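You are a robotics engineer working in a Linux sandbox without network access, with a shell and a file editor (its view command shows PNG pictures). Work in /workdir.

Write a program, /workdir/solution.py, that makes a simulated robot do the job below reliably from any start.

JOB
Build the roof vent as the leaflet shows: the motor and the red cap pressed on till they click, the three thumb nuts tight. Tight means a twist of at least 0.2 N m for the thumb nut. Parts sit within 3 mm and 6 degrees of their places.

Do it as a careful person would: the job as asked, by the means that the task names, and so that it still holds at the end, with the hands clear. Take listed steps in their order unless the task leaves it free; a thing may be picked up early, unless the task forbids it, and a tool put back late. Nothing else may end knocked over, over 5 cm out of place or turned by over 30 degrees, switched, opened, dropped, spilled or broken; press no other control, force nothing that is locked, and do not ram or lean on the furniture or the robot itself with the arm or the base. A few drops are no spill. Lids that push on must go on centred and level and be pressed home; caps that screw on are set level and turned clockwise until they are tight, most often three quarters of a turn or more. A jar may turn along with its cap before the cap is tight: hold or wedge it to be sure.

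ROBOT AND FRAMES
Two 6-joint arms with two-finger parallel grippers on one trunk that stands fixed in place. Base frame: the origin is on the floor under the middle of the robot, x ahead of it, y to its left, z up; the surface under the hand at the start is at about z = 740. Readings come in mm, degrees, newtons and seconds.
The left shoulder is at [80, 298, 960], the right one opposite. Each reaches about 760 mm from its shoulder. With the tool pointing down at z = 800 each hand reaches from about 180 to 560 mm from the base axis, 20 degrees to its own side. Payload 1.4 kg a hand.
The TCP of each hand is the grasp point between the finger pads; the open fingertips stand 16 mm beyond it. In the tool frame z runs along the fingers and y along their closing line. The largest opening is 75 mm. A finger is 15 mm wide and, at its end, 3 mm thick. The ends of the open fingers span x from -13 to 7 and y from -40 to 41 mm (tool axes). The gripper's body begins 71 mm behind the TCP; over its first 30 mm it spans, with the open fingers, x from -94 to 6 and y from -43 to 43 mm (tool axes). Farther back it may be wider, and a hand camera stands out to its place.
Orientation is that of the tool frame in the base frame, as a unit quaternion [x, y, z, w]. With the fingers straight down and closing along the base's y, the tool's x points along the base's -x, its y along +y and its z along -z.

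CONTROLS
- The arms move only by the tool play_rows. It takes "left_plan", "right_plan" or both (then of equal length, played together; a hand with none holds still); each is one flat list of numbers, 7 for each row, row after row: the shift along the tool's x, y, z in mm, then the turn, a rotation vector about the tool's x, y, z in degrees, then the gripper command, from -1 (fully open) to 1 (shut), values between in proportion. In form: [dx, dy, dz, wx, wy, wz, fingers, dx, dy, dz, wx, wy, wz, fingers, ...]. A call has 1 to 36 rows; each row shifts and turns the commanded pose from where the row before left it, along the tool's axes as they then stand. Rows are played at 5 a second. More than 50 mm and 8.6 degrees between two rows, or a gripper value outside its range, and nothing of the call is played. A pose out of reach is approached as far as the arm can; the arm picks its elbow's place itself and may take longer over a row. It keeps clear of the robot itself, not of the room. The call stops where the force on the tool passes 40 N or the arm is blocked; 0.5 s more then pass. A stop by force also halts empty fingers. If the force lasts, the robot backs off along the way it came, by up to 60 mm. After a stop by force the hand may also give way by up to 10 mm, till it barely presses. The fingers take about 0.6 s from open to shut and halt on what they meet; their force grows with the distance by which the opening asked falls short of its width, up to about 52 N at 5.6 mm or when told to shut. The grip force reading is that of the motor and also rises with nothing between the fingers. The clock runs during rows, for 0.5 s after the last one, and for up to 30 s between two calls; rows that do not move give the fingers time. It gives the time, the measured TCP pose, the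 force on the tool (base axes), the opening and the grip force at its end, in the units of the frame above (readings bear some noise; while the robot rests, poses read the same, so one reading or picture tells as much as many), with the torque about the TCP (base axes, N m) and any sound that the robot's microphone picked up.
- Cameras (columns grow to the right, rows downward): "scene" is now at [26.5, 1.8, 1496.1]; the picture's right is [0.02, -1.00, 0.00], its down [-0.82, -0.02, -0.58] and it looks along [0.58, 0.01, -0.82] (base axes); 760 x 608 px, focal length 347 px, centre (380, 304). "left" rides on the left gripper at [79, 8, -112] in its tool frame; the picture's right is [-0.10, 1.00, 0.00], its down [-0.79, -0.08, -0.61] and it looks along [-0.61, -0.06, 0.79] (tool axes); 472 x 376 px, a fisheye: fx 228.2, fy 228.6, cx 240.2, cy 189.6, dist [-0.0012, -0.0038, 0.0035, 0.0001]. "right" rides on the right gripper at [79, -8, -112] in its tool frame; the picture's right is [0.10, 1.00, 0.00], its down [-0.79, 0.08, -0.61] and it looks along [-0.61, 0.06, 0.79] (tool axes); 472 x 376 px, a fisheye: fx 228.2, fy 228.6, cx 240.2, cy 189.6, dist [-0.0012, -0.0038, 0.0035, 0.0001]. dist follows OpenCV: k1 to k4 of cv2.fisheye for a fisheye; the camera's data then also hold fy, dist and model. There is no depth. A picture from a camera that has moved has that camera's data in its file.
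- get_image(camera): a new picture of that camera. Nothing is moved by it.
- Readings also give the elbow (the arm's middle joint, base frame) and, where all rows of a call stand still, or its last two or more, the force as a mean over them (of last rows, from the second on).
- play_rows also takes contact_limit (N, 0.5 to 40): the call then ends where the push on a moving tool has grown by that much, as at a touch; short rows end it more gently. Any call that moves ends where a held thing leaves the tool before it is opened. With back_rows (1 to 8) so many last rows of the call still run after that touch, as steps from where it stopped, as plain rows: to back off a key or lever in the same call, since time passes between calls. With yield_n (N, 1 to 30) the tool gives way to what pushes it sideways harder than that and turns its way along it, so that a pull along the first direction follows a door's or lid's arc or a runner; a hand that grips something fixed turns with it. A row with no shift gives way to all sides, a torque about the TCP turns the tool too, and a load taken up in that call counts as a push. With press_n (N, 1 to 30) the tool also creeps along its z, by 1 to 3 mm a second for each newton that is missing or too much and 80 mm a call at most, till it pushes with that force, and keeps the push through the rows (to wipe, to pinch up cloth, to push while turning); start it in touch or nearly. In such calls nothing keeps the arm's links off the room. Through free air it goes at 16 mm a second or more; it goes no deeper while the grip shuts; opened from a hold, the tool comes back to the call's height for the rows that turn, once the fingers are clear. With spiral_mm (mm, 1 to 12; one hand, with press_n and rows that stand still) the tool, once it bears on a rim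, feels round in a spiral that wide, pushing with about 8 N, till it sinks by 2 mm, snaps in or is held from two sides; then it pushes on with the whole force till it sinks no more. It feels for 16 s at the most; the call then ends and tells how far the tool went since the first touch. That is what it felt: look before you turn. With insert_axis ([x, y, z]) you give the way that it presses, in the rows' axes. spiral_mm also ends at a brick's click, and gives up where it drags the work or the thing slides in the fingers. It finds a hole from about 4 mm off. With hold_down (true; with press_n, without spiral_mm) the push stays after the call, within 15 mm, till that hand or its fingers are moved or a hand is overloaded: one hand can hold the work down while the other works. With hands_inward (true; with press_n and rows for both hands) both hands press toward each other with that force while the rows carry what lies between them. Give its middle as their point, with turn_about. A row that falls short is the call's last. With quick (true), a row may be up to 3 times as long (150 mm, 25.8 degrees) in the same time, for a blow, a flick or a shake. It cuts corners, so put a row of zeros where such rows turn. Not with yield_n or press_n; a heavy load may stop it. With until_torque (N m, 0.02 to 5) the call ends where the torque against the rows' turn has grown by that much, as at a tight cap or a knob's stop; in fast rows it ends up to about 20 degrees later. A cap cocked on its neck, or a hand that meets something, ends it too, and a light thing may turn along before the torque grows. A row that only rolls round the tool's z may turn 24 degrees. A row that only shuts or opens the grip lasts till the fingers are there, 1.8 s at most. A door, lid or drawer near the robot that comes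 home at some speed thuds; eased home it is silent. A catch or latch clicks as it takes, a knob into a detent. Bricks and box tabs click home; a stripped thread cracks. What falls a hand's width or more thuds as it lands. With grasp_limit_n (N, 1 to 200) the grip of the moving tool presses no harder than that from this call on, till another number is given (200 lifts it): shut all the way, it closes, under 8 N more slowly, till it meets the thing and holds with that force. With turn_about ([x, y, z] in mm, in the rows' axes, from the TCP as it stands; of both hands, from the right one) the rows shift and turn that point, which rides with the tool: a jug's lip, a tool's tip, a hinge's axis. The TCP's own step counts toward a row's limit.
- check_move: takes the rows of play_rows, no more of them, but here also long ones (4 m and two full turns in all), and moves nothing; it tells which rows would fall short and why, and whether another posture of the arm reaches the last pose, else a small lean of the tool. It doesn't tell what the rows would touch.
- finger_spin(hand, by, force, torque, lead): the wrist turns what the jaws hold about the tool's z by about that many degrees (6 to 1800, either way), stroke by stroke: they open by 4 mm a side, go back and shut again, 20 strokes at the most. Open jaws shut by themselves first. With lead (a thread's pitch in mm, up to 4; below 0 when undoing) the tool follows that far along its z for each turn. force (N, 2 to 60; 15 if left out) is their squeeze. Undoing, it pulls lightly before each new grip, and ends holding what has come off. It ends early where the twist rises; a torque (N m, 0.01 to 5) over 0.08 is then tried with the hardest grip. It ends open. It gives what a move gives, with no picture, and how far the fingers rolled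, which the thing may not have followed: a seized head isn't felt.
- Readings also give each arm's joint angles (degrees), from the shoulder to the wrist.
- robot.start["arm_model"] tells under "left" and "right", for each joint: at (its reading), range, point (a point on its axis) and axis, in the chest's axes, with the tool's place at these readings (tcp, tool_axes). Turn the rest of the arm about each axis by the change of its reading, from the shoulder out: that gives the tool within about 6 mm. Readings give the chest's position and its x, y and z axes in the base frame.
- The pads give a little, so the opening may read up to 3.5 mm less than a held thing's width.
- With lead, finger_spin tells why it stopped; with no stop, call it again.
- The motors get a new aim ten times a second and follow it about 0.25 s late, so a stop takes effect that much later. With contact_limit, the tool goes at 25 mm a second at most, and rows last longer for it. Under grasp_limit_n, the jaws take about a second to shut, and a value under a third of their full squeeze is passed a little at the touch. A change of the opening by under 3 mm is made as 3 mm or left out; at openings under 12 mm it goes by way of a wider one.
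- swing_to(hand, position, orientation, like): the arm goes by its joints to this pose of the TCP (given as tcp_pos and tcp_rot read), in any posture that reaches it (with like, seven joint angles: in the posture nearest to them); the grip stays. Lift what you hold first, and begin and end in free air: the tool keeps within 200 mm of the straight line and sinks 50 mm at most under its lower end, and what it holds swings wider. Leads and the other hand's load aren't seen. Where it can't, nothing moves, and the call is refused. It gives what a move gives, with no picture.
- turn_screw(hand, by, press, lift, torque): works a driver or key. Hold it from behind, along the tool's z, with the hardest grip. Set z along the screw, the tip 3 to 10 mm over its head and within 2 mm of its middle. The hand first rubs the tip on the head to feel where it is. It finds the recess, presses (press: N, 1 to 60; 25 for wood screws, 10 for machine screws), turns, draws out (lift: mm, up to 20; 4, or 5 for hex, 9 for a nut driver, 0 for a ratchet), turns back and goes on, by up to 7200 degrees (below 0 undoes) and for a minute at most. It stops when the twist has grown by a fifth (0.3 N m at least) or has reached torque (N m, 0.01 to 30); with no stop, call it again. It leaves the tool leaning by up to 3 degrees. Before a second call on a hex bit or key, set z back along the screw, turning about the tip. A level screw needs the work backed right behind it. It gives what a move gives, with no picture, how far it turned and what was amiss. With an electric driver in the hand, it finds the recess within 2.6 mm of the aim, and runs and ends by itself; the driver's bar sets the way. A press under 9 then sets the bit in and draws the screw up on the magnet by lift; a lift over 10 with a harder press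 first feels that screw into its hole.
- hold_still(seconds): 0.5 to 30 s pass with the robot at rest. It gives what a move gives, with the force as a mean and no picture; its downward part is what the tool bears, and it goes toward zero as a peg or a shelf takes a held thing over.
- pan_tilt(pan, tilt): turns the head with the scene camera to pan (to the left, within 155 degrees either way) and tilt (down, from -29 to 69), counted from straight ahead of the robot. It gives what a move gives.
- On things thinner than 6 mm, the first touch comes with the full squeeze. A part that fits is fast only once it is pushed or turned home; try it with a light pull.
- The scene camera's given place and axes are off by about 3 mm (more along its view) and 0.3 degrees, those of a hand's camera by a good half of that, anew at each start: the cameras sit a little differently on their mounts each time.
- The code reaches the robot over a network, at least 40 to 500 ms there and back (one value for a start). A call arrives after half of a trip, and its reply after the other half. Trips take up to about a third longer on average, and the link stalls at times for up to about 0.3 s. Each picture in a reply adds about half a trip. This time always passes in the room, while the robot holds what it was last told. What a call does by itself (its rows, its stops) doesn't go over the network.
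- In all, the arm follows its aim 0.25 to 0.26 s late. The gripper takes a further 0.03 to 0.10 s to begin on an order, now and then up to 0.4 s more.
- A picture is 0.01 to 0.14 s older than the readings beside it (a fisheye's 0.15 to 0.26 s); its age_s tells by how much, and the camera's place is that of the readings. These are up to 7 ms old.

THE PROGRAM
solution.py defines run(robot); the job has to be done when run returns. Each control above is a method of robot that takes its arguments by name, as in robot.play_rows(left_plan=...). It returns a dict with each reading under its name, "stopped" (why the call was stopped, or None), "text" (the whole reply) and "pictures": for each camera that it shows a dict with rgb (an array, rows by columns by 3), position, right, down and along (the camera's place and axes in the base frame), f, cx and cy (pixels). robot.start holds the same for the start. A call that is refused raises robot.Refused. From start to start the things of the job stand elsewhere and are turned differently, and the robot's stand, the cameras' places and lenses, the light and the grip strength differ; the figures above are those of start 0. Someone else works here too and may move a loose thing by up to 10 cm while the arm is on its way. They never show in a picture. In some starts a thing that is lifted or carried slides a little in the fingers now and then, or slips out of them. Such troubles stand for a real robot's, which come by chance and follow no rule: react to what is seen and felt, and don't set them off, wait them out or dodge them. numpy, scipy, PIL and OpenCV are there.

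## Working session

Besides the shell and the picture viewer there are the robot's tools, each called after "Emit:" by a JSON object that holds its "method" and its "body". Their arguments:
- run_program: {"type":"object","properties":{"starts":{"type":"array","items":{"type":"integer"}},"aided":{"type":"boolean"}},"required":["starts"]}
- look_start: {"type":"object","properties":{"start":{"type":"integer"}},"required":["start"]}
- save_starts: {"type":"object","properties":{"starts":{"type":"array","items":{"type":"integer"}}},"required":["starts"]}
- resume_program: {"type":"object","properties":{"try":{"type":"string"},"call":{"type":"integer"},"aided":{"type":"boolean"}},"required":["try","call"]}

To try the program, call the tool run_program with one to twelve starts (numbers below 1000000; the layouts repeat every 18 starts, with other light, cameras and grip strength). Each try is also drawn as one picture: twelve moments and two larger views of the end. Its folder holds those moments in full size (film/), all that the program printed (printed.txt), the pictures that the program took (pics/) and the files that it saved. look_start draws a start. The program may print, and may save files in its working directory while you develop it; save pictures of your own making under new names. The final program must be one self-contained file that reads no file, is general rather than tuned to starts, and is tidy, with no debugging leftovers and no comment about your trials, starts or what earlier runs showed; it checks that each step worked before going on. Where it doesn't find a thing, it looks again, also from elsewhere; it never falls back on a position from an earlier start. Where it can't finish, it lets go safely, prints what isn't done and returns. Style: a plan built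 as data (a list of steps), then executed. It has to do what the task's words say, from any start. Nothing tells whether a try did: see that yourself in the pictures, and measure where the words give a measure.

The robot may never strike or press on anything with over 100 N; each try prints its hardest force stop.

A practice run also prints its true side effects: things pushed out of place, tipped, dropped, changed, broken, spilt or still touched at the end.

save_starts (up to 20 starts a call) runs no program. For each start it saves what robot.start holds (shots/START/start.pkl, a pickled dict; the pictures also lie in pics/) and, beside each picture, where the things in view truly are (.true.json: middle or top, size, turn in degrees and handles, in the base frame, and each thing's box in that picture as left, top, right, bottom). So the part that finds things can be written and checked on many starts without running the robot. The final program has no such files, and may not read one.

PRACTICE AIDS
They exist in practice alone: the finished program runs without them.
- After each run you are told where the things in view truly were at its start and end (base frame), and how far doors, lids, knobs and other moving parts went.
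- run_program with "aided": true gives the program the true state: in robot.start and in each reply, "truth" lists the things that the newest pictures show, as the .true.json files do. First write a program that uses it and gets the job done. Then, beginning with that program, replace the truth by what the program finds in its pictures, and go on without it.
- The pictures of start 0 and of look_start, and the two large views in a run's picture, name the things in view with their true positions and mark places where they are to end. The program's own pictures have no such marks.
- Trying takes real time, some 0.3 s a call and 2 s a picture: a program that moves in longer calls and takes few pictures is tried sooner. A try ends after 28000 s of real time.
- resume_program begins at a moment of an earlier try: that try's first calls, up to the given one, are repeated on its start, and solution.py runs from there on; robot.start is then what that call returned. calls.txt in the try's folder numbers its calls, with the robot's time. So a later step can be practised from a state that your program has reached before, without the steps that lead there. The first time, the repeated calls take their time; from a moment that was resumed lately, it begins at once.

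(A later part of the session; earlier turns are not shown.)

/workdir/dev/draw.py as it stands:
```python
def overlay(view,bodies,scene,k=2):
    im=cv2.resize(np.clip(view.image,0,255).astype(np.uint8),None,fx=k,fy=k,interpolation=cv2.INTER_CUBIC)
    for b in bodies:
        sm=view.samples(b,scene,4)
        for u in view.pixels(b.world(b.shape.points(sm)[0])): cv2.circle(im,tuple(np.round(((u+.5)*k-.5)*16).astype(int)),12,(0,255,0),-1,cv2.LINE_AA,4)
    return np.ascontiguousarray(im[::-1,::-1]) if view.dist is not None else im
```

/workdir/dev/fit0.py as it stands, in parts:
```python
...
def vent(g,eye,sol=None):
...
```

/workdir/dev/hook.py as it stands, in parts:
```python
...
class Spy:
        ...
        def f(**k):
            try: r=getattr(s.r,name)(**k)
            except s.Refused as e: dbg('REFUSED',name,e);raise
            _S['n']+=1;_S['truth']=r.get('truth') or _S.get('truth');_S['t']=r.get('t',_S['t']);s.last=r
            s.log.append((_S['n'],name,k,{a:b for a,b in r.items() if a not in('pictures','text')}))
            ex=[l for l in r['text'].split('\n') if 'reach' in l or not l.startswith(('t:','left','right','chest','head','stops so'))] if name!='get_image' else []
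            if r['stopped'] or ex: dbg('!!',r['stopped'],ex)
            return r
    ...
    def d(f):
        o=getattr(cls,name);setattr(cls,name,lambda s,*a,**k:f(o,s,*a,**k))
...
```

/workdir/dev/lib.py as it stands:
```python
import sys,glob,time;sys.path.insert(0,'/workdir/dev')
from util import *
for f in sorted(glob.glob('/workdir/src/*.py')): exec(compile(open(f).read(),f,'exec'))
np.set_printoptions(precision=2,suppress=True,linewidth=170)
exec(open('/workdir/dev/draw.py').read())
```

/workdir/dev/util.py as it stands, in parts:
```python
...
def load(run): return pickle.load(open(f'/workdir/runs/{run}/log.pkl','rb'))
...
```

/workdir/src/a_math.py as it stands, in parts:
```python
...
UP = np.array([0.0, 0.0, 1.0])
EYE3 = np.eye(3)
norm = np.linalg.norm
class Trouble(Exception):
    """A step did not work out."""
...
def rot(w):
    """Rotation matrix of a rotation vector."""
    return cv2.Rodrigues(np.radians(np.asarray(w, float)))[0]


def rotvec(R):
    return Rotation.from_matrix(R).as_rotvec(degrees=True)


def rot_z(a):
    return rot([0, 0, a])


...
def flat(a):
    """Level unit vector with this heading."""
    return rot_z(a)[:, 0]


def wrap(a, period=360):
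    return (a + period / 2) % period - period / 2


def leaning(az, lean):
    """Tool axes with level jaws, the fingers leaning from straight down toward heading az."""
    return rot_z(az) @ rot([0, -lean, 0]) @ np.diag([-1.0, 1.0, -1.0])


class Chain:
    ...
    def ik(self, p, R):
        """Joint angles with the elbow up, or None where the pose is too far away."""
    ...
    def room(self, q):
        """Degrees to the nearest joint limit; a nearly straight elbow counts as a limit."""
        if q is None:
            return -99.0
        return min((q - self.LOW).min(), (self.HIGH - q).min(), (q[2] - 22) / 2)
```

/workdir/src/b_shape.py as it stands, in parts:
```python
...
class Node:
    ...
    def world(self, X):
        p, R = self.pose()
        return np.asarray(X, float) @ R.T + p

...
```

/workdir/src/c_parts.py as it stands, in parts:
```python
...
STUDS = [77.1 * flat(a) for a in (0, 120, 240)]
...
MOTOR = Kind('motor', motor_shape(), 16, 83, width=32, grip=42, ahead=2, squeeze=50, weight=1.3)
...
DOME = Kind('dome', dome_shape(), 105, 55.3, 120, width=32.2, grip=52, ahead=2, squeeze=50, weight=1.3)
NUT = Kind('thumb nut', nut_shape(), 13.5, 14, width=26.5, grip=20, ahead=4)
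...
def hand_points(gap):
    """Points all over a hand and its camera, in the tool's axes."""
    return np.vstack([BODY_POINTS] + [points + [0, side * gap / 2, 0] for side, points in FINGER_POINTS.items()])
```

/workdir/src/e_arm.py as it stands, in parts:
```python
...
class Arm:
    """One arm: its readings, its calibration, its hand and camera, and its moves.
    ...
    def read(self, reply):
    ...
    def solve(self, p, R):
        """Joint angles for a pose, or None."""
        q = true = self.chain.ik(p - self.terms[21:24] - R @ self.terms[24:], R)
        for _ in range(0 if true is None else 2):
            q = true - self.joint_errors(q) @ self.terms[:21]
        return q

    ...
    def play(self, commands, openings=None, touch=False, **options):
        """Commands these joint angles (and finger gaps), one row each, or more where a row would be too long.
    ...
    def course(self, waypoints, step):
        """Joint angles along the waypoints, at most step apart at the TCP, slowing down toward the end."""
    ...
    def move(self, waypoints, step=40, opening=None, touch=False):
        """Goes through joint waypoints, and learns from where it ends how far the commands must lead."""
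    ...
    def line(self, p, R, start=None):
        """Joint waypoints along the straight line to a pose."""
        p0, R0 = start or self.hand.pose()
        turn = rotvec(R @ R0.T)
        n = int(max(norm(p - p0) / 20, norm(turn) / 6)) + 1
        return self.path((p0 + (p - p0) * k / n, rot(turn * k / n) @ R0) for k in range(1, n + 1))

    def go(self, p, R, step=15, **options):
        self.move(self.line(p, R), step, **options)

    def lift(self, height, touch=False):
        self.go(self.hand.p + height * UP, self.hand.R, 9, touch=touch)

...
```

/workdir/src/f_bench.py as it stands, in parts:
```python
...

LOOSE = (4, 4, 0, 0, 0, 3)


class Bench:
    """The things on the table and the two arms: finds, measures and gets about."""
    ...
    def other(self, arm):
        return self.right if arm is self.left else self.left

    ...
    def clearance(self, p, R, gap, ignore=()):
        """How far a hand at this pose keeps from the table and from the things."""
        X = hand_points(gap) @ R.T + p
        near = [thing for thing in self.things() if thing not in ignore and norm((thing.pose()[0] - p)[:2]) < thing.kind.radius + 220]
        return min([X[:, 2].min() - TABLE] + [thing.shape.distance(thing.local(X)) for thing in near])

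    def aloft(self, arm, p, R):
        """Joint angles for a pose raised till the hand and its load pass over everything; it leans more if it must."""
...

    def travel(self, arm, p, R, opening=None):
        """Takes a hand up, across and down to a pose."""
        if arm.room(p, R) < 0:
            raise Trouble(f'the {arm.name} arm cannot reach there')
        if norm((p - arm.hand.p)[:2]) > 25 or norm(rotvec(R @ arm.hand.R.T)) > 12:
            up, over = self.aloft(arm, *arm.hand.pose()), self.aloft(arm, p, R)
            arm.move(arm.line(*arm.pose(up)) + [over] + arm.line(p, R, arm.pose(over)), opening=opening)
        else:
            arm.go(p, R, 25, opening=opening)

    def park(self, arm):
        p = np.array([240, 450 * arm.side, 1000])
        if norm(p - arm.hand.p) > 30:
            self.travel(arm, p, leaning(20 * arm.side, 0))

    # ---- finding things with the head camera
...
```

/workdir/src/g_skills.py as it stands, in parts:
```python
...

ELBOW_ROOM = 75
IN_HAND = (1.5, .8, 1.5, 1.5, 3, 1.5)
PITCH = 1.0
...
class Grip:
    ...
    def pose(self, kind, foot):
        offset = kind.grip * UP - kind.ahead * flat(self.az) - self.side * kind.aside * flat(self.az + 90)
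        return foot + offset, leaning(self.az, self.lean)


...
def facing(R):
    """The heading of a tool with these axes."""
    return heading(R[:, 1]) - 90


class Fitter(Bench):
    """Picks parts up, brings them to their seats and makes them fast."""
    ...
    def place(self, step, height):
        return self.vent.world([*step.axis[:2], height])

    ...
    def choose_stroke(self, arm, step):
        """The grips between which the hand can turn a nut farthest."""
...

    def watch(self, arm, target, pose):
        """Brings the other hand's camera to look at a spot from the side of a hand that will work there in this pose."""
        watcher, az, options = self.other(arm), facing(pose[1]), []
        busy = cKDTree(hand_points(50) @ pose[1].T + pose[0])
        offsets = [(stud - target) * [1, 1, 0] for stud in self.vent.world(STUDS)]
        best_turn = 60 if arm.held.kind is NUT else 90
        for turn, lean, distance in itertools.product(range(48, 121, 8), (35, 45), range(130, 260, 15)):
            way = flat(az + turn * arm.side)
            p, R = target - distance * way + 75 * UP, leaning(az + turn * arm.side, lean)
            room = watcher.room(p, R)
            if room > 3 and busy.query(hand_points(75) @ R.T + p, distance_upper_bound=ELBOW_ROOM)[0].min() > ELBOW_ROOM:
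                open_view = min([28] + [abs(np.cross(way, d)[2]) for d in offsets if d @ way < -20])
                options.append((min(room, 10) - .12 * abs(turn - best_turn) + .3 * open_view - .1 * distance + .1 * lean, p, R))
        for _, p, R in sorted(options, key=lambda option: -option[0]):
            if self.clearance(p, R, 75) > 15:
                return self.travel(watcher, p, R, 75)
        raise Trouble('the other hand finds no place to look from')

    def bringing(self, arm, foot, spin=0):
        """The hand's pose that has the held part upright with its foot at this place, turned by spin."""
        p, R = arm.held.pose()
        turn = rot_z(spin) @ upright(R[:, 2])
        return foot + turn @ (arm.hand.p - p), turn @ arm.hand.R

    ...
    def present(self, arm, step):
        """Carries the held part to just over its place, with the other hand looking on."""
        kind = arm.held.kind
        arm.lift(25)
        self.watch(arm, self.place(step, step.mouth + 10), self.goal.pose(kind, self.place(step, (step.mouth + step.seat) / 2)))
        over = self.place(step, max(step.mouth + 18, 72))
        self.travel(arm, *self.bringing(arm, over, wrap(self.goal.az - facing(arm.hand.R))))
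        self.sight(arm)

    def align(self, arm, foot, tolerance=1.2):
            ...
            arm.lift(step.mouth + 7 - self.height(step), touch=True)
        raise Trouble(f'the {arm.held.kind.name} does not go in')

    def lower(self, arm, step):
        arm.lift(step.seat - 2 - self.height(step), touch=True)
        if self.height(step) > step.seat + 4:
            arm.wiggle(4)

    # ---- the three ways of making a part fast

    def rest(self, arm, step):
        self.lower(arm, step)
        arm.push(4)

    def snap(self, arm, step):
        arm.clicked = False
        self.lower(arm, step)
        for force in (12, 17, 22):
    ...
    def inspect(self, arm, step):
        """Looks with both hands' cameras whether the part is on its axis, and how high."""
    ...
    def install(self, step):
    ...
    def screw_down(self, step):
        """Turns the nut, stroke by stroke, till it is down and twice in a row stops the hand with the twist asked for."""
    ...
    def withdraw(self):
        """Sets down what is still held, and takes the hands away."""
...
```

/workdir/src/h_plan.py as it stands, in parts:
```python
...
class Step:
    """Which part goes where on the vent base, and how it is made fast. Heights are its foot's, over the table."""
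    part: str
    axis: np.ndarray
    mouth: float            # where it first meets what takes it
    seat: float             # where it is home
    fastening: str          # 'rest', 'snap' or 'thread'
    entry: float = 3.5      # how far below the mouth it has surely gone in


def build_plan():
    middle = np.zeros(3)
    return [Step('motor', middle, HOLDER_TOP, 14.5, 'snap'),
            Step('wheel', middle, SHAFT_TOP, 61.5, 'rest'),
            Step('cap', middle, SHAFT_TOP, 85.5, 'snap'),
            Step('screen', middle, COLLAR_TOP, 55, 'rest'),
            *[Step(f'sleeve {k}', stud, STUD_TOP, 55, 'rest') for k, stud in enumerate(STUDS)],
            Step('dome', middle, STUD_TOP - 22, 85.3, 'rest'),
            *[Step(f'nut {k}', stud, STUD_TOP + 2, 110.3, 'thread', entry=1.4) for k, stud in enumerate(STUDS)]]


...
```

```bash
cd /workdir && cat > dev/dry.py <<'E'
exec(open('/workdir/dev/lib.py').read())
import json,collections
class Fake:
    class Refused(Exception): pass
    def __init__(s,k):
        s.start=pickle.load(open(f'/workdir/shots/{k}/start.pkl','rb'));s.r={a:b for a,b in s.start.items() if a!='pictures'};s.rows=0;s.calls=0;s.worst={}
    def play_rows(s,**k):
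        A=next(a for a in B.arms if a.name+'_plan' in k);rows=np.reshape(k[A.name+'_plan'],(-1,7));s.rows+=len(rows);s.calls+=1
        p,R=np.array(s.r[A.name+'_tcp_pos']),Rotation.from_quat(s.r[A.name+'_tcp_rot']).as_matrix()
        O=B.other(A);tree=cKDTree(hand_points(O.gap)@O.hand.R.T+O.hand.p);who=[f.function for f in inspect.stack()[1:7]]
        for r in rows:
            p=p+R@r[:3];R=R@rot(r[3:6]);gap=37.5*(1-r[6])
            if 'move' in who and 'lift' not in who:
                c=B.clearance(p,R,max(gap,A.gap if gap==0 else 0),[B.parts[cur.part]] if cur else []);d=tree.query(hand_points(gap)@R.T+p)[0].min();key=(cur.part if cur else 'cal',[w for w in who if w not in('play','move','go','travel')][0])
                if c<3: s.worst[key]=round(min(c,s.worst.get(key,99)),1)
                if d<55: s.worst[key+('hand',)]=round(min(d,s.worst.get(key+('hand',),99)))
                rm=A.chain.room(A.chain.ik(p,R))
                if rm<0: s.worst[key+('room',)]=round(min(rm,s.worst.get(key+('room',),99)),1)
        q=A.chain.ik(p,R)
        if q is None: print('NO IK',cur.part,who);q=A.q
        if 'wiggle' in who or 'pulse' in who or 'chase' in who or 'until_torque' in k: pass
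        w=B.parts[cur.part].kind.width if cur else 0
        s.r.update({A.name+'_tcp_pos':p,A.name+'_tcp_rot':Rotation.from_matrix(R).as_quat(),A.name+'_joint angles':np.insert(q,2,0),A.name+'_finger_gap':max(gap,w),'stopped':None,'text':'','heard':'snap'})
        if 'until_torque' in k:
            n=B.parts[cur.part];n.p=n.p-2*UP*(n.p[2]>111)
            if n.p[2]<=111: s.r['stopped']='torque'
        return s.r
    def swing_to(s,**k): return s.r
import inspect
class FF: share=collections.defaultdict(lambda:1)
Bench.measure=lambda *a,**k:FF;Arm.picture=lambda s:None;Bench.spot=lambda *a:None;Fitter.sight=lambda *a:FF
Arm.trim=lambda s,p,R,*a,**k:s.play([s.solve(p,R)])
Arm.wiggle=lambda s,*a:s.play([s.solve(s.hand.p-(1 if s.held.kind is NUT else 5)*UP,s.hand.R)])
def insp(s,arm,step): m=s.parts[step.part];m.p=np.array([*step.axis[:2],step.seat+6*(m.kind is NUT)])
Fitter.inspect=insp
og=Fitter.choose_grips
def cg(s,a,st): r=og(s,a,st);G[st.part]=a.name[0]+'%d/%d>%d'%(r[0].lean,r[0].az,r[1].az);return r
Fitter.choose_grips=cg
os_=Fitter.choose_stroke
def cs(s,a,st): r=os_(s,a,st);G['s'+st.part]='%d[%d,%d]'%(r[0].lean,r[0].az,r[1].az);return r
Fitter.choose_stroke=cs
for k in map(int,sys.argv[1:]):
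    robot=Fake(k);B=Fitter(robot);cur=None;G={};t=time.time()
    T={}
    for c in ('scene','left','right'):
        T|={t['name']:t for t in json.load(open(f'/workdir/shots/{k}/pics/000_{c}.true.json'))['things']}
    B.vent.p=np.array([580,97 if k==13 else 0,740.])
    for n,m in (('parts board',B.board),('fan wheel',B.parts['wheel']),('fly screen',B.parts['screen']),('vent dome',B.parts['dome'])):
        if n not in T: print('no truth',n);m.p=np.array([650,200,740.]);continue
        m.p=np.r_[T[n]['centre'][:2],740];m.R=rot_z(T[n]['yaw']+(90 if n=='vent dome' else 0))
    for a in B.arms: B.park(a)
    for a in B.arms[::-1]:
        for az,lean,back,height in ((-30, 35, 70, 190), (-60, 50, 110, 165), (-5, 45, 60, 165)): B.travel(a,B.vent.p-back*flat(az*a.side)+height*UP,leaning(az*a.side,lean))
        if a is B.right: B.park(a)
    for cur in build_plan():
        try:
            B.install(cur)
            if cur.fastening=='thread': B.screw_down(cur)
        except Trouble as e:
            import traceback;print('  FAIL',k,cur.part,e,[f.name for f in traceback.extract_tb(e.__traceback__)])
            for a in B.arms: a.held=None
            m=B.parts[cur.part];m.parent=B.vent;m.R=EYE3;insp(B,None,cur)
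    B.withdraw()
    print(k,'rows',robot.rows,*G.values());print('   ',robot.worst,round(time.time()-t))
E
(python dev/dry.py 0 1 2 3 4 5 6 7 8 > /tmp/a.txt 2>&1 & python dev/dry.py 9 10 11 12 13 14 15 16 17 > /tmp/b.txt 2>&1; wait; cat /tmp/a.txt /tmp/b.txt)
```

```text
  FAIL 0 motor the motor does not go in ['<module>', 'install', 'enter']
  FAIL 0 dome the dome does not go in ['<module>', 'install', 'enter']
0 rows 2250 l35/6>-29 l35/-46>-29 l55/5>-29 l40/9>-41 l55/-1>-26 l40/4>-61 l40/0>-37 r40/19>22 50[-6,-46] l50/-16>-14 50[22,-73] l50/-9>-9 50[10,-85] l50/-2>-21
    {('cap', 'present'): np.float64(0.6), ('cap', 'align'): np.float64(-0.2), ('sleeve 0', 'fetch'): np.float64(-1.2), ('sleeve 1', 'fetch'): np.float64(-0.4), ('dome', 'fetch', 'hand'): 52, ('nut 1', 'align'): np.float64(-1.9), ('nut 2', 'align'): np.float64(-6.8)} 66
no truth parts board
  FAIL 1 motor the motor does not go in ['<module>', 'install', 'enter']
  FAIL 1 dome the dome does not go in ['<module>', 'install', 'enter']
1 rows 2192 l35/-8>-29 l55/-7>-5 l55/-14>-29 l40/20>-29 l55/-6>-26 l40/-6>-61 l40/-7>-37 r40/11>19 50[-6,-46] l50/-10>-14 50[22,-73] l50/-11>-9 50[10,-85] l50/-12>-21
    {('wheel', 'fetch'): np.float64(-1.9), ('wheel', 'present'): np.float64(-3.8), ('cap', 'align'): np.float64(0.1), ('nut 0', 'fetch', 'hand'): 50, ('nut 0', 'fetch'): np.float64(-4.9), ('nut 1', 'fetch'): np.float64(1.0), ('nut 1', 'align'): np.float64(-1.6), ('nut 2', 'align'): np.float64(-6.5)} 62
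  FAIL 2 motor the motor does not go in ['<module>', 'install', 'enter']
  FAIL 2 dome the dome does not go in ['<module>', 'install', 'enter']
2 rows 2243 l35/-4>-29 l35/28>-29 l55/8>-29 l40/7>-29 l60/-12>-26 l40/-5>-61 l40/0>-37 r40/31>13 50[-6,-46] l50/-13>-14 50[22,-73] l50/-6>-9 50[10,-85] l50/0>-21
    {('wheel', 'fetch'): np.float64(2.8), ('cap', 'fetch', 'hand'): 53, ('cap', 'align'): np.float64(-0.1), ('nut 1', 'align'): np.float64(-2.7), ('nut 2', 'align'): np.float64(-7.7)} 55
  FAIL 3 motor the motor does not go in ['<module>', 'install', 'enter']
  FAIL 3 dome the dome does not go in ['<module>', 'install', 'enter']
3 rows 2231 l35/-10>-29 l35/-20>-29 l55/1>-29 l40/18>-29 l55/-5>-26 l40/0>-61 l40/-5>-37 r40/13>11 50[-6,-46] l50/-20>-14 50[22,-73] l50/-13>-9 50[10,-85] l50/-6>-21
    {('cap', 'align'): np.float64(-0.1), ('sleeve 0', 'fetch'): np.float64(-1.4), ('sleeve 1', 'fetch'): np.float64(0.5), ('nut 1', 'align'): np.float64(-2.7), ('nut 2', 'align'): np.float64(-7.7)} 52
  FAIL 4 motor the motor does not go in ['<module>', 'install', 'enter']
  FAIL 4 dome the dome does not go in ['<module>', 'install', 'enter']
4 rows 2269 l35/-5>-29 l35/10>-29 l50/7>-29 l40/22>-41 l55/-4>-26 l40/-8>-61 l40/-1>-37 r40/35>8 50[-6,-46] l50/-18>-14 50[22,-73] l50/-10>-9 50[10,-85] l50/-1>-21
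    {('cap', 'align'): np.float64(-1.4), ('sleeve 0', 'fetch'): np.float64(0.7), ('sleeve 1', 'fetch'): np.float64(2.8), ('nut 1', 'align'): np.float64(-3.0), ('nut 2', 'align'): np.float64(-8.0)} 55
  FAIL 5 motor the motor does not go in ['<module>', 'install', 'enter']
  FAIL 5 dome the dome does not go in ['<module>', 'install', 'enter']
5 rows 2228 l35/1>-29 l45/-9>-29 l55/-39>-29 l45/19>-29 l55/19>-26 l40/-35>-61 l40/-5>-37 r40/5>26 50[-6,-46] l50/-21>-14 50[22,-73] l50/-16>-9 50[10,-85] l50/-10>-21
    {('cap', 'align'): np.float64(-0.1), ('sleeve 0', 'fetch'): np.float64(-3.0), ('nut 1', 'align'): np.float64(-3.2), ('nut 2', 'align'): np.float64(-8.3)} 59
no truth parts board
  FAIL 6 motor the motor does not go in ['<module>', 'install', 'enter']
  FAIL 6 dome the dome does not go in ['<module>', 'install', 'enter']
6 rows 2200 l35/-8>-29 l40/-8>-29 l55/-14>-29 l40/18>-41 l55/-6>-26 l40/-6>-61 l40/-7>-37 r40/2>25 50[-6,-46] l50/-10>-14 50[22,-73] l50/-11>-9 50[10,-85] l50/-12>-21
    {('wheel', 'fetch'): np.float64(-4.7), ('wheel', 'present'): np.float64(0.0), ('cap', 'present'): np.float64(-0.9), ('cap', 'align'): np.float64(-0.3), ('nut 0', 'fetch', 'hand'): 38, ('nut 0', 'fetch'): np.float64(-5.0), ('nut 1', 'fetch'): np.float64(0.8), ('nut 1', 'align'): np.float64(-1.9), ('nut 2', 'align'): np.float64(-6.8)} 61
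  FAIL 7 motor the motor does not go in ['<module>', 'install', 'enter']
  FAIL 7 dome the dome does not go in ['<module>', 'install', 'enter']
7 rows 2259 l35/48>-29 l35/-8>-29 l55/4>-29 l45/18>-17 l55/-21>-26 l40/-13>-61 l40/-6>-37 r40/19>8 50[-6,-46] l50/-32>-14 50[22,-73] l50/-11>-9 50[10,-85] l50/-3>-21
    {('cap', 'align'): np.float64(-0.2), ('nut 1', 'align'): np.float64(-3.0), ('nut 2', 'present'): np.float64(1.9), ('nut 2', 'align'): np.float64(-8.1)} 58
no truth parts board
  FAIL 8 motor the motor does not go in ['<module>', 'install', 'enter']
  FAIL 8 dome the dome does not go in ['<module>', 'install', 'enter']
8 rows 2198 l35/-8>-29 l45/-10>-29 l55/-14>-29 l40/28>-41 l55/-6>-26 l40/-6>-61 l40/-7>-37 r40/1>20 50[-6,-46] l50/-10>-14 50[22,-73] l50/-11>-9 50[10,-85] l50/-12>-21
    {('wheel', 'fetch'): np.float64(-5.0), ('cap', 'present'): np.float64(0.4), ('cap', 'align'): np.float64(-0.1), ('nut 0', 'fetch', 'hand'): 42, ('nut 0', 'fetch'): np.float64(-5.0), ('nut 1', 'fetch'): np.float64(0.4), ('nut 1', 'align'): np.float64(-2.3), ('nut 2', 'fetch'): np.float64(2.7), ('nut 2', 'align'): np.float64(-7.2)} 61
  FAIL 9 motor the motor does not go in ['<module>', 'install', 'enter']
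  FAIL 9 dome the dome does not go in ['<module>', 'install', 'enter']
9 rows 2257 l35/9>-29 l35/11>-29 l55/9>-29 l35/7>-17 l55/0>-26 l40/6>-61 l40/1>-37 r40/4>18 50[-6,-46] l50/-15>-14 50[22,-73] l50/-7>-9 50[10,-85] l50/0>-21
    {('cap', 'align'): np.float64(-0.2), ('sleeve 0', 'fetch'): np.float64(-1.5), ('sleeve 1', 'fetch'): np.float64(0.3), ('nut 1', 'align'): np.float64(-2.9), ('nut 2', 'align'): np.float64(-7.9)} 63
  FAIL 10 motor the motor does not go in ['<module>', 'install', 'enter']
  FAIL 10 dome the dome does not go in ['<module>', 'install', 'enter']
10 rows 2271 l35/53>-29 l50/-10>-41 l55/8>-29 l55/-6>-53 l55/-14>-26 l35/-7>-61 l40/-1>-37 r40/2>21 50[-6,-46] l50/-13>-14 50[22,-73] l50/-5>-9 50[10,-85] l50/1>-21
    {('wheel', 'fetch'): np.float64(-6.1), ('cap', 'present'): np.float64(-0.7), ('cap', 'align'): np.float64(-0.1), ('nut 1', 'align'): np.float64(-1.9), ('nut 2', 'align'): np.float64(-6.7)} 57
  FAIL 11 motor the motor does not go in ['<module>', 'install', 'enter']
  FAIL 11 dome the dome does not go in ['<module>', 'install', 'enter']
11 rows 2255 l35/-21>-29 l35/-10>-29 l55/6>-29 l50/16>-41 l55/-18>-26 l40/-11>-61 l40/-4>-37 r40/40>13 50[-6,-46] l50/-18>-14 50[22,-73] l50/-9>-9 50[10,-85] l50/-1>-21
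    {('cap', 'align'): np.float64(-0.0), ('nut 1', 'align'): np.float64(-2.5), ('nut 2', 'align'): np.float64(-7.5)} 56
  FAIL 12 motor the motor does not go in ['<module>', 'install', 'enter']
  FAIL 12 dome the dome does not go in ['<module>', 'install', 'enter']
12 rows 2274 l35/6>-29 l35/-8>-29 l55/-30>-29 l60/28>-53 l55/8>-26 l40/2>-61 l40/-1>-37 r40/38>8 50[-6,-46] l50/-20>-14 50[22,-73] l50/-12>-9 50[10,-85] l50/-16>-21
    {('cap', 'present'): np.float64(0.5), ('cap', 'align'): np.float64(-0.0), ('screen', 'fetch'): np.float64(-6.1), ('sleeve 0', 'fetch'): np.float64(-1.0), ('sleeve 1', 'fetch'): np.float64(-0.3), ('nut 1', 'align'): np.float64(-3.0), ('nut 2', 'present'): np.float64(2.9), ('nut 2', 'align'): np.float64(-8.1)} 54
  FAIL 13 motor the motor does not go in ['<module>', 'install', 'enter']
  FAIL 13 dome the dome does not go in ['<module>', 'install', 'enter']
13 rows 2437 l35/38>-33 l35/0>-21 l55/7>-21 l50/27>-33 l45/-19>-18 l40/-11>-63 l40/-4>-41 r50/47>25 50[25,-62] l50/-52>1 50[32,-63] l50/-31>0 50[18,-77] l50/0>-13
    {('cap', 'align'): np.float64(2.8), ('sleeve 0', 'fetch', 'hand'): 34, ('sleeve 1', 'watch', 'hand'): 35, ('sleeve 1', 'present', 'hand'): 11, ('sleeve 2', 'fetch', 'hand'): 46, ('nut 0', 'align'): np.float64(-7.1), ('nut 1', 'fetch', 'room'): np.float64(-0.2), ('nut 1', 'fetch'): np.float64(2.0), ('nut 1', 'align'): np.float64(-0.8), ('nut 2', 'align'): np.float64(-4.1)} 68
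  FAIL 14 motor the motor does not go in ['<module>', 'install', 'enter']
  FAIL 14 dome the dome does not go in ['<module>', 'install', 'enter']
14 rows 2240 l35/-41>-29 l35/29>-29 l55/8>-29 l40/19>-41 l55/-12>-26 l35/-5>-61 l40/0>-37 r40/43>7 50[-6,-46] l50/-12>-14 50[22,-73] l50/-5>-9 50[10,-85] l50/1>-21
    {('cap', 'align'): np.float64(0.6), ('nut 1', 'align'): np.float64(-2.3), ('nut 2', 'align'): np.float64(-7.3)} 58
  FAIL 15 motor the motor does not go in ['<module>', 'install', 'enter']
  FAIL 15 dome the dome does not go in ['<module>', 'install', 'enter']
15 rows 2253 l35/7>-29 l35/-32>-29 l55/6>-29 l40/7>-41 l55/12>-26 l40/6>-61 l40/0>-37 r40/6>21 50[-6,-46] l50/-15>-14 50[22,-73] l50/-8>-9 50[10,-85] l50/-1>-21
    {('cap', 'align'): np.float64(-0.2), ('sleeve 0', 'fetch'): np.float64(-1.7), ('sleeve 1', 'fetch'): np.float64(-1.0), ('nut 1', 'align'): np.float64(-3.3), ('nut 2', 'align'): np.float64(-8.4)} 62
  FAIL 16 motor the motor does not go in ['<module>', 'install', 'enter']
  FAIL 16 dome the dome does not go in ['<module>', 'install', 'enter']
16 rows 2228 l35/43>-29 l40/-11>-29 l55/-1>-29 l55/-5>-53 l55/-23>-26 l40/-17>-61 l40/-10>-37 r40/10>4 50[-6,-46] l50/-22>-14 50[22,-73] l50/-15>-9 50[10,-85] l50/-8>-21
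    {('cap', 'fetch', 'hand'): 53, ('cap', 'present'): np.float64(1.1), ('cap', 'align'): np.float64(-0.0), ('sleeve 0', 'fetch', 'hand'): 54, ('nut 1', 'align'): np.float64(-2.6), ('nut 2', 'present'): np.float64(2.6), ('nut 2', 'align'): np.float64(-7.6)} 58
  FAIL 17 motor the motor does not go in ['<module>', 'install', 'enter']
  FAIL 17 dome the dome does not go in ['<module>', 'install', 'enter']
17 rows 2231 l35/7>-29 l40/-31>-29 l55/6>-29 l40/30>-5 l55/12>-26 l40/6>-61 l40/0>-37 r40/11>9 50[-6,-46] l50/-14>-14 50[22,-73] l50/-8>-9 50[10,-85] l50/-1>-21
    {('cap', 'present'): np.float64(0.8), ('cap', 'align'): np.float64(-0.2), ('sleeve 0', 'fetch'): np.float64(-1.2), ('sleeve 1', 'fetch'): np.float64(-0.8), ('nut 1', 'align'): np.float64(-1.3), ('nut 2', 'align'): np.float64(-6.1)} 56
```

```bash
cd /workdir && python - <<'E'
def sub(path,pairs):
    s=open(path).read()
    for a,b in pairs:
        assert s.count(a)==1,(path,a,s.count(a))
        s=s.replace(a,b)
    open(path,'w').write(s)
sub('src/f_bench.py',[
('''        """Takes a hand up, across and down to a pose."""
        if arm.room(p, R) < 0:
            raise Trouble(f'the {arm.name} arm cannot reach there')
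        if norm((p - arm.hand.p)[:2]) > 25 or norm(rotvec(R @ arm.hand.R.T)) > 12:
            up, over = self.aloft(arm, *arm.hand.pose()), self.aloft(arm, p, R)
            arm.move(arm.line(*arm.pose(up)) + [over] + arm.line(p, R, arm.pose(over)), opening=opening)
        else:
            arm.go(p, R, 25, opening=opening)
''','''        """Takes a hand up, across and down to a pose; the other hand, if idle and in the way, is parked first."""
        if norm((p - arm.hand.p)[:2]) > 25 or norm(rotvec(R @ arm.hand.R.T)) > 12:
            up, over = self.aloft(arm, *arm.hand.pose()), self.aloft(arm, p, R)
            route = arm.line(*arm.pose(up)) + [over] + arm.line(p, R, arm.pose(over))
        else:
            route = arm.line(p, R)
        other = self.other(arm)
        if other.held is None and norm(p[:2] - self.berth(arm)[:2]) > 1:
            gaps = [self.apart(arm.pose(q), other.hand.pose()) for q in arm.course(route, 30)]
            if min(gaps) < min(gaps[0] - 5, ELBOW_ROOM - 10):
                self.park(other)
        arm.move(route, opening=opening)

    @staticmethod
    def apart(one, other):
        """How far apart two hands at these poses are, up to 100 mm."""
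        X = (hand_points(75) @ one[1].T + one[0] - other[0]) @ other[1]
        return min(OPEN_HAND.query(X, distance_upper_bound=100)[0].min(), 100)

    @staticmethod
    def berth(arm):
        return np.array([240, 450 * arm.side, 1000])
'''),
('''        p = np.array([240, 450 * arm.side, 1000])
        if norm(p - arm.hand.p) > 30:
            self.travel(arm, p, leaning(20 * arm.side, 0))
''','''        if norm(self.berth(arm) - arm.hand.p) > 30:
            self.travel(arm, self.berth(arm), leaning(20 * arm.side, 0))
'''),
("LOOSE = (4, 4, 0, 0, 0, 3)\n","LOOSE = (4, 4, 0, 0, 0, 3)\nELBOW_ROOM = 75\nOPEN_HAND = cKDTree(hand_points(75))\n")])
sub('src/g_skills.py',[
("ELBOW_ROOM = 75\n",""),
("        busy = cKDTree(hand_points(50) @ pose[1].T + pose[0])\n",""),
("room > 3 and busy.query(hand_points(75) @ R.T + p, distance_upper_bound=ELBOW_ROOM)[0].min() > ELBOW_ROOM:","room > 3 and self.apart(pose, (p, R)) > ELBOW_ROOM - 5:"),
('''        self.watch(arm, self.place(step, step.mouth + 10), self.goal.pose(kind, self.place(step, (step.mouth + step.seat) / 2)))
        over = self.place(step, max(step.mouth + 18, 72))
        self.travel(arm, *self.bringing(arm, over, wrap(self.goal.az - facing(arm.hand.R))))
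''','''        over = self.place(step, max(step.mouth + 18, 72))
        self.travel(arm, *self.bringing(arm, over, wrap(self.goal.az - facing(arm.hand.R))))
        self.watch(arm, self.place(step, step.mouth + 10), self.goal.pose(kind, self.place(step, (step.mouth + step.seat) / 2)))
'''),
])
s=open('dev/dry.py').read()
a=s.index("            if 'move' in who");b=s.index("        q=A.chain.ik(p,R)")
s=s[:a]+s[b:]
s=s.replace("O=B.other(A);tree=cKDTree(hand_points(O.gap)@O.hand.R.T+O.hand.p);who=[f.function for f in inspect.stack()[1:7]]","who=[]")
s=s.replace("og=Fitter.choose_grips","""om=Arm.move
def mv(A,w,step=40,opening=None,touch=False):
    who=[];f=sys._getframe(1)
    while f: who.append(f.f_code.co_name);f=f.f_back
    key=(cur.part if cur else 'cal',[w for w in who if w not in('go','travel','lift')][0]);W=robot.worst
    for q in A.course(w,12):
        p,R=A.pose(q);c=B.clearance(p,R,opening or A.gap,[B.parts[cur.part]] if cur else []);d=B.apart((p,R),B.other(A).hand.pose())
        if c<2.5: W[key]=round(float(min(c,W.get(key,99))),1)
        if d<55: W[key+('hand',)]=round(min(d,W.get(key+('hand',),99)))
    om(A,w,step,opening,touch)
Arm.move=mv
for K in (MOTOR,DOME): K.weight=0
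og=Fitter.choose_grips""")
s=s.replace("print(k,'rows',robot.rows,*G.values());print('   ',robot.worst,round(time.time()-t))","print(k,'rows',robot.rows,*[' '.join(a)+f'={b};' for a,b in robot.worst.items()])")
s=s.replace("m.p=np.array([650,200,740.]);continue","m.p=np.array([450,250,740.]);m.R=rot_z(-85);continue")
open('dev/dry.py','w').write(s)
E
(python dev/dry.py 0 1 2 3 4 5 6 7 8 > /tmp/a.txt 2>&1 & python dev/dry.py 9 10 11 12 13 14 15 16 17 > /tmp/b.txt 2>&1; wait; cat /tmp/a.txt /tmp/b.txt)
```

```text
0 rows 2118 sleeve 0 lower=-1.8; sleeve 0 release=-1.9; sleeve 1 watch hand=21; sleeve 2 lower=0.3; sleeve 2 release=-0.9; nut 0 release=-6.7; nut 0 screw_down=-10.6; nut 1 release=1.3; nut 1 screw_down=-3.2; nut 2 release=-3.4; nut 2 screw_down=-7.8;
no truth parts board
1 rows 2120 sleeve 0 lower=-0.9; sleeve 0 release=-1.5; sleeve 1 watch hand=22; sleeve 1 lower=1.7; sleeve 2 lower=-1.2; sleeve 2 release=-1.3; nut 0 release=-6.5; nut 0 screw_down=-11.1; nut 1 release=1.2; nut 1 screw_down=-3.3; nut 2 release=-3.6; nut 2 screw_down=-7.9;
2 rows 2154 sleeve 0 lower=-2.3; sleeve 0 release=-1.7; sleeve 1 fetch=-0.1; sleeve 1 watch hand=20; sleeve 1 lower=2.0; sleeve 1 release=1.6; sleeve 2 lower=0.9; sleeve 2 release=-1.5; nut 0 release=-4.9; nut 0 screw_down=-12.1; nut 1 release=0.6; nut 1 screw_down=-3.9; nut 2 release=-4.7; nut 2 screw_down=-9.0;
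3 rows 2103 sleeve 0 lower=-0.6; sleeve 0 release=-0.2; sleeve 1 watch hand=21; sleeve 2 lower=-0.6; sleeve 2 release=-1.2; nut 0 release=-6.4; nut 0 screw_down=-12.0; nut 1 release=0.7; nut 1 screw_down=-3.9; nut 2 release=-4.3; nut 2 screw_down=-8.7;
4 rows 2152 sleeve 0 lower=-0.6; sleeve 0 release=-0.3; sleeve 1 watch hand=21; sleeve 2 lower=-0.6; sleeve 2 release=-1.4; nut 0 release=-5.8; nut 0 screw_down=-11.7; nut 1 release=0.2; nut 1 screw_down=-4.4; nut 2 release=-4.1; nut 2 screw_down=-8.4;
5 rows 2101 sleeve 0 lower=-0.8; sleeve 0 release=-0.6; sleeve 1 watch hand=21; sleeve 2 lower=-0.5; sleeve 2 release=-1.3; nut 0 release=-5.2; nut 0 screw_down=-11.9; nut 1 release=0.7; nut 1 screw_down=-3.8; nut 2 release=-4.8; nut 2 screw_down=-9.2;
no truth parts board
6 rows 2127 sleeve 0 lower=-1.3; sleeve 0 release=-1.3; sleeve 1 watch hand=21; sleeve 2 lower=-1.3; sleeve 2 release=-1.4; nut 0 release=-6.6; nut 0 screw_down=-10.6; nut 1 release=1.4; nut 1 screw_down=-3.1; nut 2 release=-3.3; nut 2 screw_down=-7.6;
7 rows 2159 sleeve 0 lower=-0.9; sleeve 0 release=-0.8; sleeve 1 watch hand=21; sleeve 2 lower=-1.0; sleeve 2 release=-1.5; nut 0 release=-6.2; nut 0 screw_down=-11.7; nut 1 release=0.9; nut 1 screw_down=-3.6; nut 2 release=-4.7; nut 2 screw_down=-9.1;
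no truth parts board
8 rows 2131 sleeve 0 lower=-1.3; sleeve 0 release=-1.5; sleeve 1 watch hand=21; sleeve 2 lower=0.1; sleeve 2 release=-1.1; nut 0 release=-6.6; nut 0 screw_down=-11.3; nut 1 release=0.8; nut 1 screw_down=-3.8; nut 2 release=-4.3; nut 2 screw_down=-8.6;
9 rows 2161 sleeve 0 lower=-0.9; sleeve 0 release=-0.6; sleeve 1 watch hand=21; sleeve 2 lower=-0.4; sleeve 2 release=-1.5; nut 0 release=-5.9; nut 0 screw_down=-11.4; nut 1 release=0.8; nut 1 screw_down=-3.8; nut 2 release=-4.4; nut 2 screw_down=-8.8;
10 rows 2199 wheel watch hand=52; sleeve 0 lower=-1.4; sleeve 0 release=-1.4; sleeve 1 watch hand=19; sleeve 2 lower=-0.9; sleeve 2 release=-1.4; nut 0 release=-7.7; nut 0 screw_down=-10.2; nut 1 release=2.0; nut 1 screw_down=-2.6; nut 2 release=-3.2; nut 2 screw_down=-7.6;
11 rows 2126 sleeve 0 lower=-0.8; sleeve 0 release=-0.9; sleeve 1 watch hand=21; sleeve 2 lower=-0.1; sleeve 2 release=-1.4; nut 0 release=-6.2; nut 0 screw_down=-11.5; nut 1 release=1.0; nut 1 screw_down=-3.5; nut 2 release=-4.3; nut 2 screw_down=-8.7;
12 rows 2153 sleeve 0 lower=-1.8; sleeve 0 release=-2.4; sleeve 1 watch hand=20; sleeve 1 lower=2.3; sleeve 1 release=2.4; sleeve 2 lower=0.6; sleeve 2 release=-1.2; nut 0 release=-5.0; nut 0 screw_down=-12.6; nut 1 release=0.0; nut 1 screw_down=-4.5; nut 2 release=-4.9; nut 2 screw_down=-9.2;
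13 rows 2271 sleeve 0 lower=-0.5; sleeve 0 release=-0.2; sleeve 1 watch hand=22; sleeve 2 lower=-1.0; sleeve 2 release=-1.5; nut 0 release=-5.2; nut 0 screw_down=-9.7; nut 1 screw_down=-1.7; nut 2 release=-1.6; nut 2 screw_down=-5.9;
14 rows 2111 cap lower=2.2; sleeve 0 lower=-1.1; sleeve 0 release=-1.9; sleeve 1 watch hand=20; sleeve 1 lower=1.2; sleeve 2 lower=-1.0; sleeve 2 release=0.0; nut 0 release=-8.6; nut 0 screw_down=-11.3; nut 1 release=1.1; nut 1 screw_down=-3.4; nut 2 release=-3.9; nut 2 screw_down=-8.3;
15 rows 2129 sleeve 0 lower=-0.7; sleeve 0 release=-0.3; sleeve 1 watch hand=21; sleeve 2 lower=-0.5; sleeve 2 release=-1.2; nut 0 release=-5.8; nut 0 screw_down=-12.2; nut 1 release=0.5; nut 1 screw_down=-4.1; nut 2 release=-4.6; nut 2 screw_down=-9.0;
16 rows 2175 sleeve 0 lower=-1.4; sleeve 0 release=-1.6; sleeve 1 watch hand=20; sleeve 2 lower=0.2; sleeve 2 release=-1.3; nut 0 release=-7.0; nut 0 screw_down=-11.8; nut 1 release=0.4; nut 1 screw_down=-4.1; nut 2 release=-4.5; nut 2 screw_down=-8.9;
17 rows 2143 sleeve 0 lower=-1.4; sleeve 0 release=-1.8; sleeve 1 watch hand=21; sleeve 2 lower=0.2; sleeve 2 release=-1.0; nut 0 release=-7.0; nut 0 screw_down=-9.8; nut 1 release=2.3; nut 1 screw_down=-2.2; nut 2 release=-2.8; nut 2 screw_down=-7.2;
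```

```bash
cd /workdir && cat > dev/sub.py <<'E'
def sub(path,pairs):
    s=open(path).read()
    for a,b in pairs:
        assert s.count(a)==1,(path,a,s.count(a))
        s=s.replace(a,b)
    open(path,'w').write(s)
def cut(path,a,b,new):
    s=open(path).read();assert s.count(a)==1,(a,s.count(a));i=s.index(a);j=s.index(b,i+1) if b else len(s)
    open(path,'w').write(s[:i]+new+s[j:])
E
python - <<'E'
exec(open('dev/sub.py').read())
cut('src/f_bench.py','    def travel(','    @staticmethod\n    def apart','''    def route(self, arm, p, R):
        """Joint waypoints up, across and down to a pose."""
        if norm((p - arm.hand.p)[:2]) < 25 and norm(rotvec(R @ arm.hand.R.T)) < 12:
            return arm.line(p, R)
        up, over = self.aloft(arm, *arm.hand.pose()), self.aloft(arm, p, R)
        return arm.line(*arm.pose(up)) + [over] + arm.line(p, R, arm.pose(over))

    def crowded(self, arm, route):
        """Whether this route takes the hand too near the other one."""
        gaps = [self.apart(arm.pose(q), self.other(arm).hand.pose()) for q in arm.course(route, 30)]
        return min(gaps) < min(gaps[0] - 5, ELBOW_ROOM - 10)

    def travel(self, arm, p, R, opening=None):
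        """Takes a hand to a pose; the other hand, if idle and in the way, is parked first."""
        route, other = self.route(arm, p, R), self.other(arm)
        if other.held is None and norm(p - self.berth(arm)) > 1 and self.crowded(arm, route):
            self.park(other)
        arm.move(route, opening=opening)

''')
cut('src/g_skills.py','    def watch(','    def bringing','''    def watch(self, arm, step):
        """Brings the other hand's camera to look from the side at the spot where a hand will set its part."""
        watcher, az, target, options = self.other(arm), facing(arm.hand.R), self.place(step, step.mouth + 10), []
        poses = [self.bringing(arm, self.place(step, height)) for height in (step.seat, step.mouth, step.mouth + 25)]
        offsets = [(stud - target) * [1, 1, 0] for stud in self.vent.world(STUDS)]
        best_turn = 60 if arm.held.kind is NUT else 90
        for turn, lean, distance in itertools.product(range(48, 137, 8), (35, 45), range(130, 260, 15)):
            way = flat(az + turn * arm.side)
            p, R = target - distance * way + 75 * UP, leaning(az + turn * arm.side, lean)
            room = watcher.room(p, R)
            if room > 3:
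                open_view = min([28] + [abs(np.cross(way, d)[2]) for d in offsets if d @ way < -20])
                options.append((min(room, 10) - .12 * abs(turn - best_turn) + .3 * open_view - .1 * distance + .1 * lean, p, R))
        for _, p, R in sorted(options, key=lambda option: -option[0]):
            if all(self.apart(pose, (p, R)) > ELBOW_ROOM for pose in poses) and self.clearance(p, R, 75) > 15:
                with contextlib.suppress(Trouble):
                    route = self.route(watcher, p, R)
                    if not self.crowded(watcher, route):
                        break
        else:
            raise Trouble('the other hand finds no place to look from')
        watcher.move(route, opening=75)

''')
sub('src/g_skills.py',[
("        self.watch(arm, self.place(step, step.mouth + 10), self.goal.pose(kind, self.place(step, (step.mouth + step.seat) / 2)))\n","        self.watch(arm, step)\n"),
("        kind = arm.held.kind\n        arm.lift(25)\n","        arm.lift(25)\n"),
("    # ---- the three ways of making a part fast\n",'''    # ---- the ways of making a part fast

    def slide(self, arm, step):
        """Takes the part as far down as the fingers have room; it slides the rest of the way by itself."""
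        arm.lift(step.seat + 7 - self.height(step), touch=True)
'''),
])
sub('src/h_plan.py',[("STUD_TOP, 55, 'rest')","STUD_TOP, 55, 'slide')"),("# 'rest', 'snap' or 'thread'","# 'rest', 'slide', 'snap' or 'thread'")])
sub('dev/dry.py',[("Fitter.inspect=insp","Fitter.inspect=insp;Fitter.thread=lambda s,a,st:a.play([a.solve(*s.choose_stroke(a,st)[1].pose(NUT,a.held.pose()[0]))]);oc=Arm.chase;Arm.chase=lambda s,qs,press=0:list(qs)")])
E
(python dev/dry.py 0 2 5 7 > /tmp/a.txt 2>&1 & python dev/dry.py 10 12 13 14 > /tmp/b.txt 2>&1; wait; cat /tmp/a.txt /tmp/b.txt)
```

```text
0 rows 1867 sleeve 0 slide=-1.8; sleeve 0 release=-1.9; sleeve 2 release=-1.1;
2 rows 1861 sleeve 0 slide=-2.3; sleeve 0 release=-2.0; sleeve 1 slide=2.2; sleeve 1 release=2.1; sleeve 2 slide=2.0; sleeve 2 release=-1.2;
5 rows 1839 sleeve 0 slide=-0.8; sleeve 0 release=-0.6; sleeve 2 slide=1.0; sleeve 2 release=-1.4;
7 rows 1909 sleeve 0 slide=-0.2; sleeve 0 release=0.2; sleeve 2 slide=0.9; sleeve 2 release=-1.2;
10 rows 1879 sleeve 0 slide=-0.1; sleeve 0 release=0.3; sleeve 2 slide=0.8; sleeve 2 release=-1.2;
12 rows 1896 sleeve 0 slide=-1.8; sleeve 0 release=-2.1; sleeve 2 release=-1.4;
13 rows 1970 sleeve 0 slide=2.4; sleeve 2 slide=1.2; sleeve 2 release=-1.4;
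14 rows 1858 cap lower=2.2; sleeve 0 slide=-1.1; sleeve 0 release=-2.2; sleeve 1 slide=1.3; sleeve 2 slide=-1.0; sleeve 2 release=-0.6;
```

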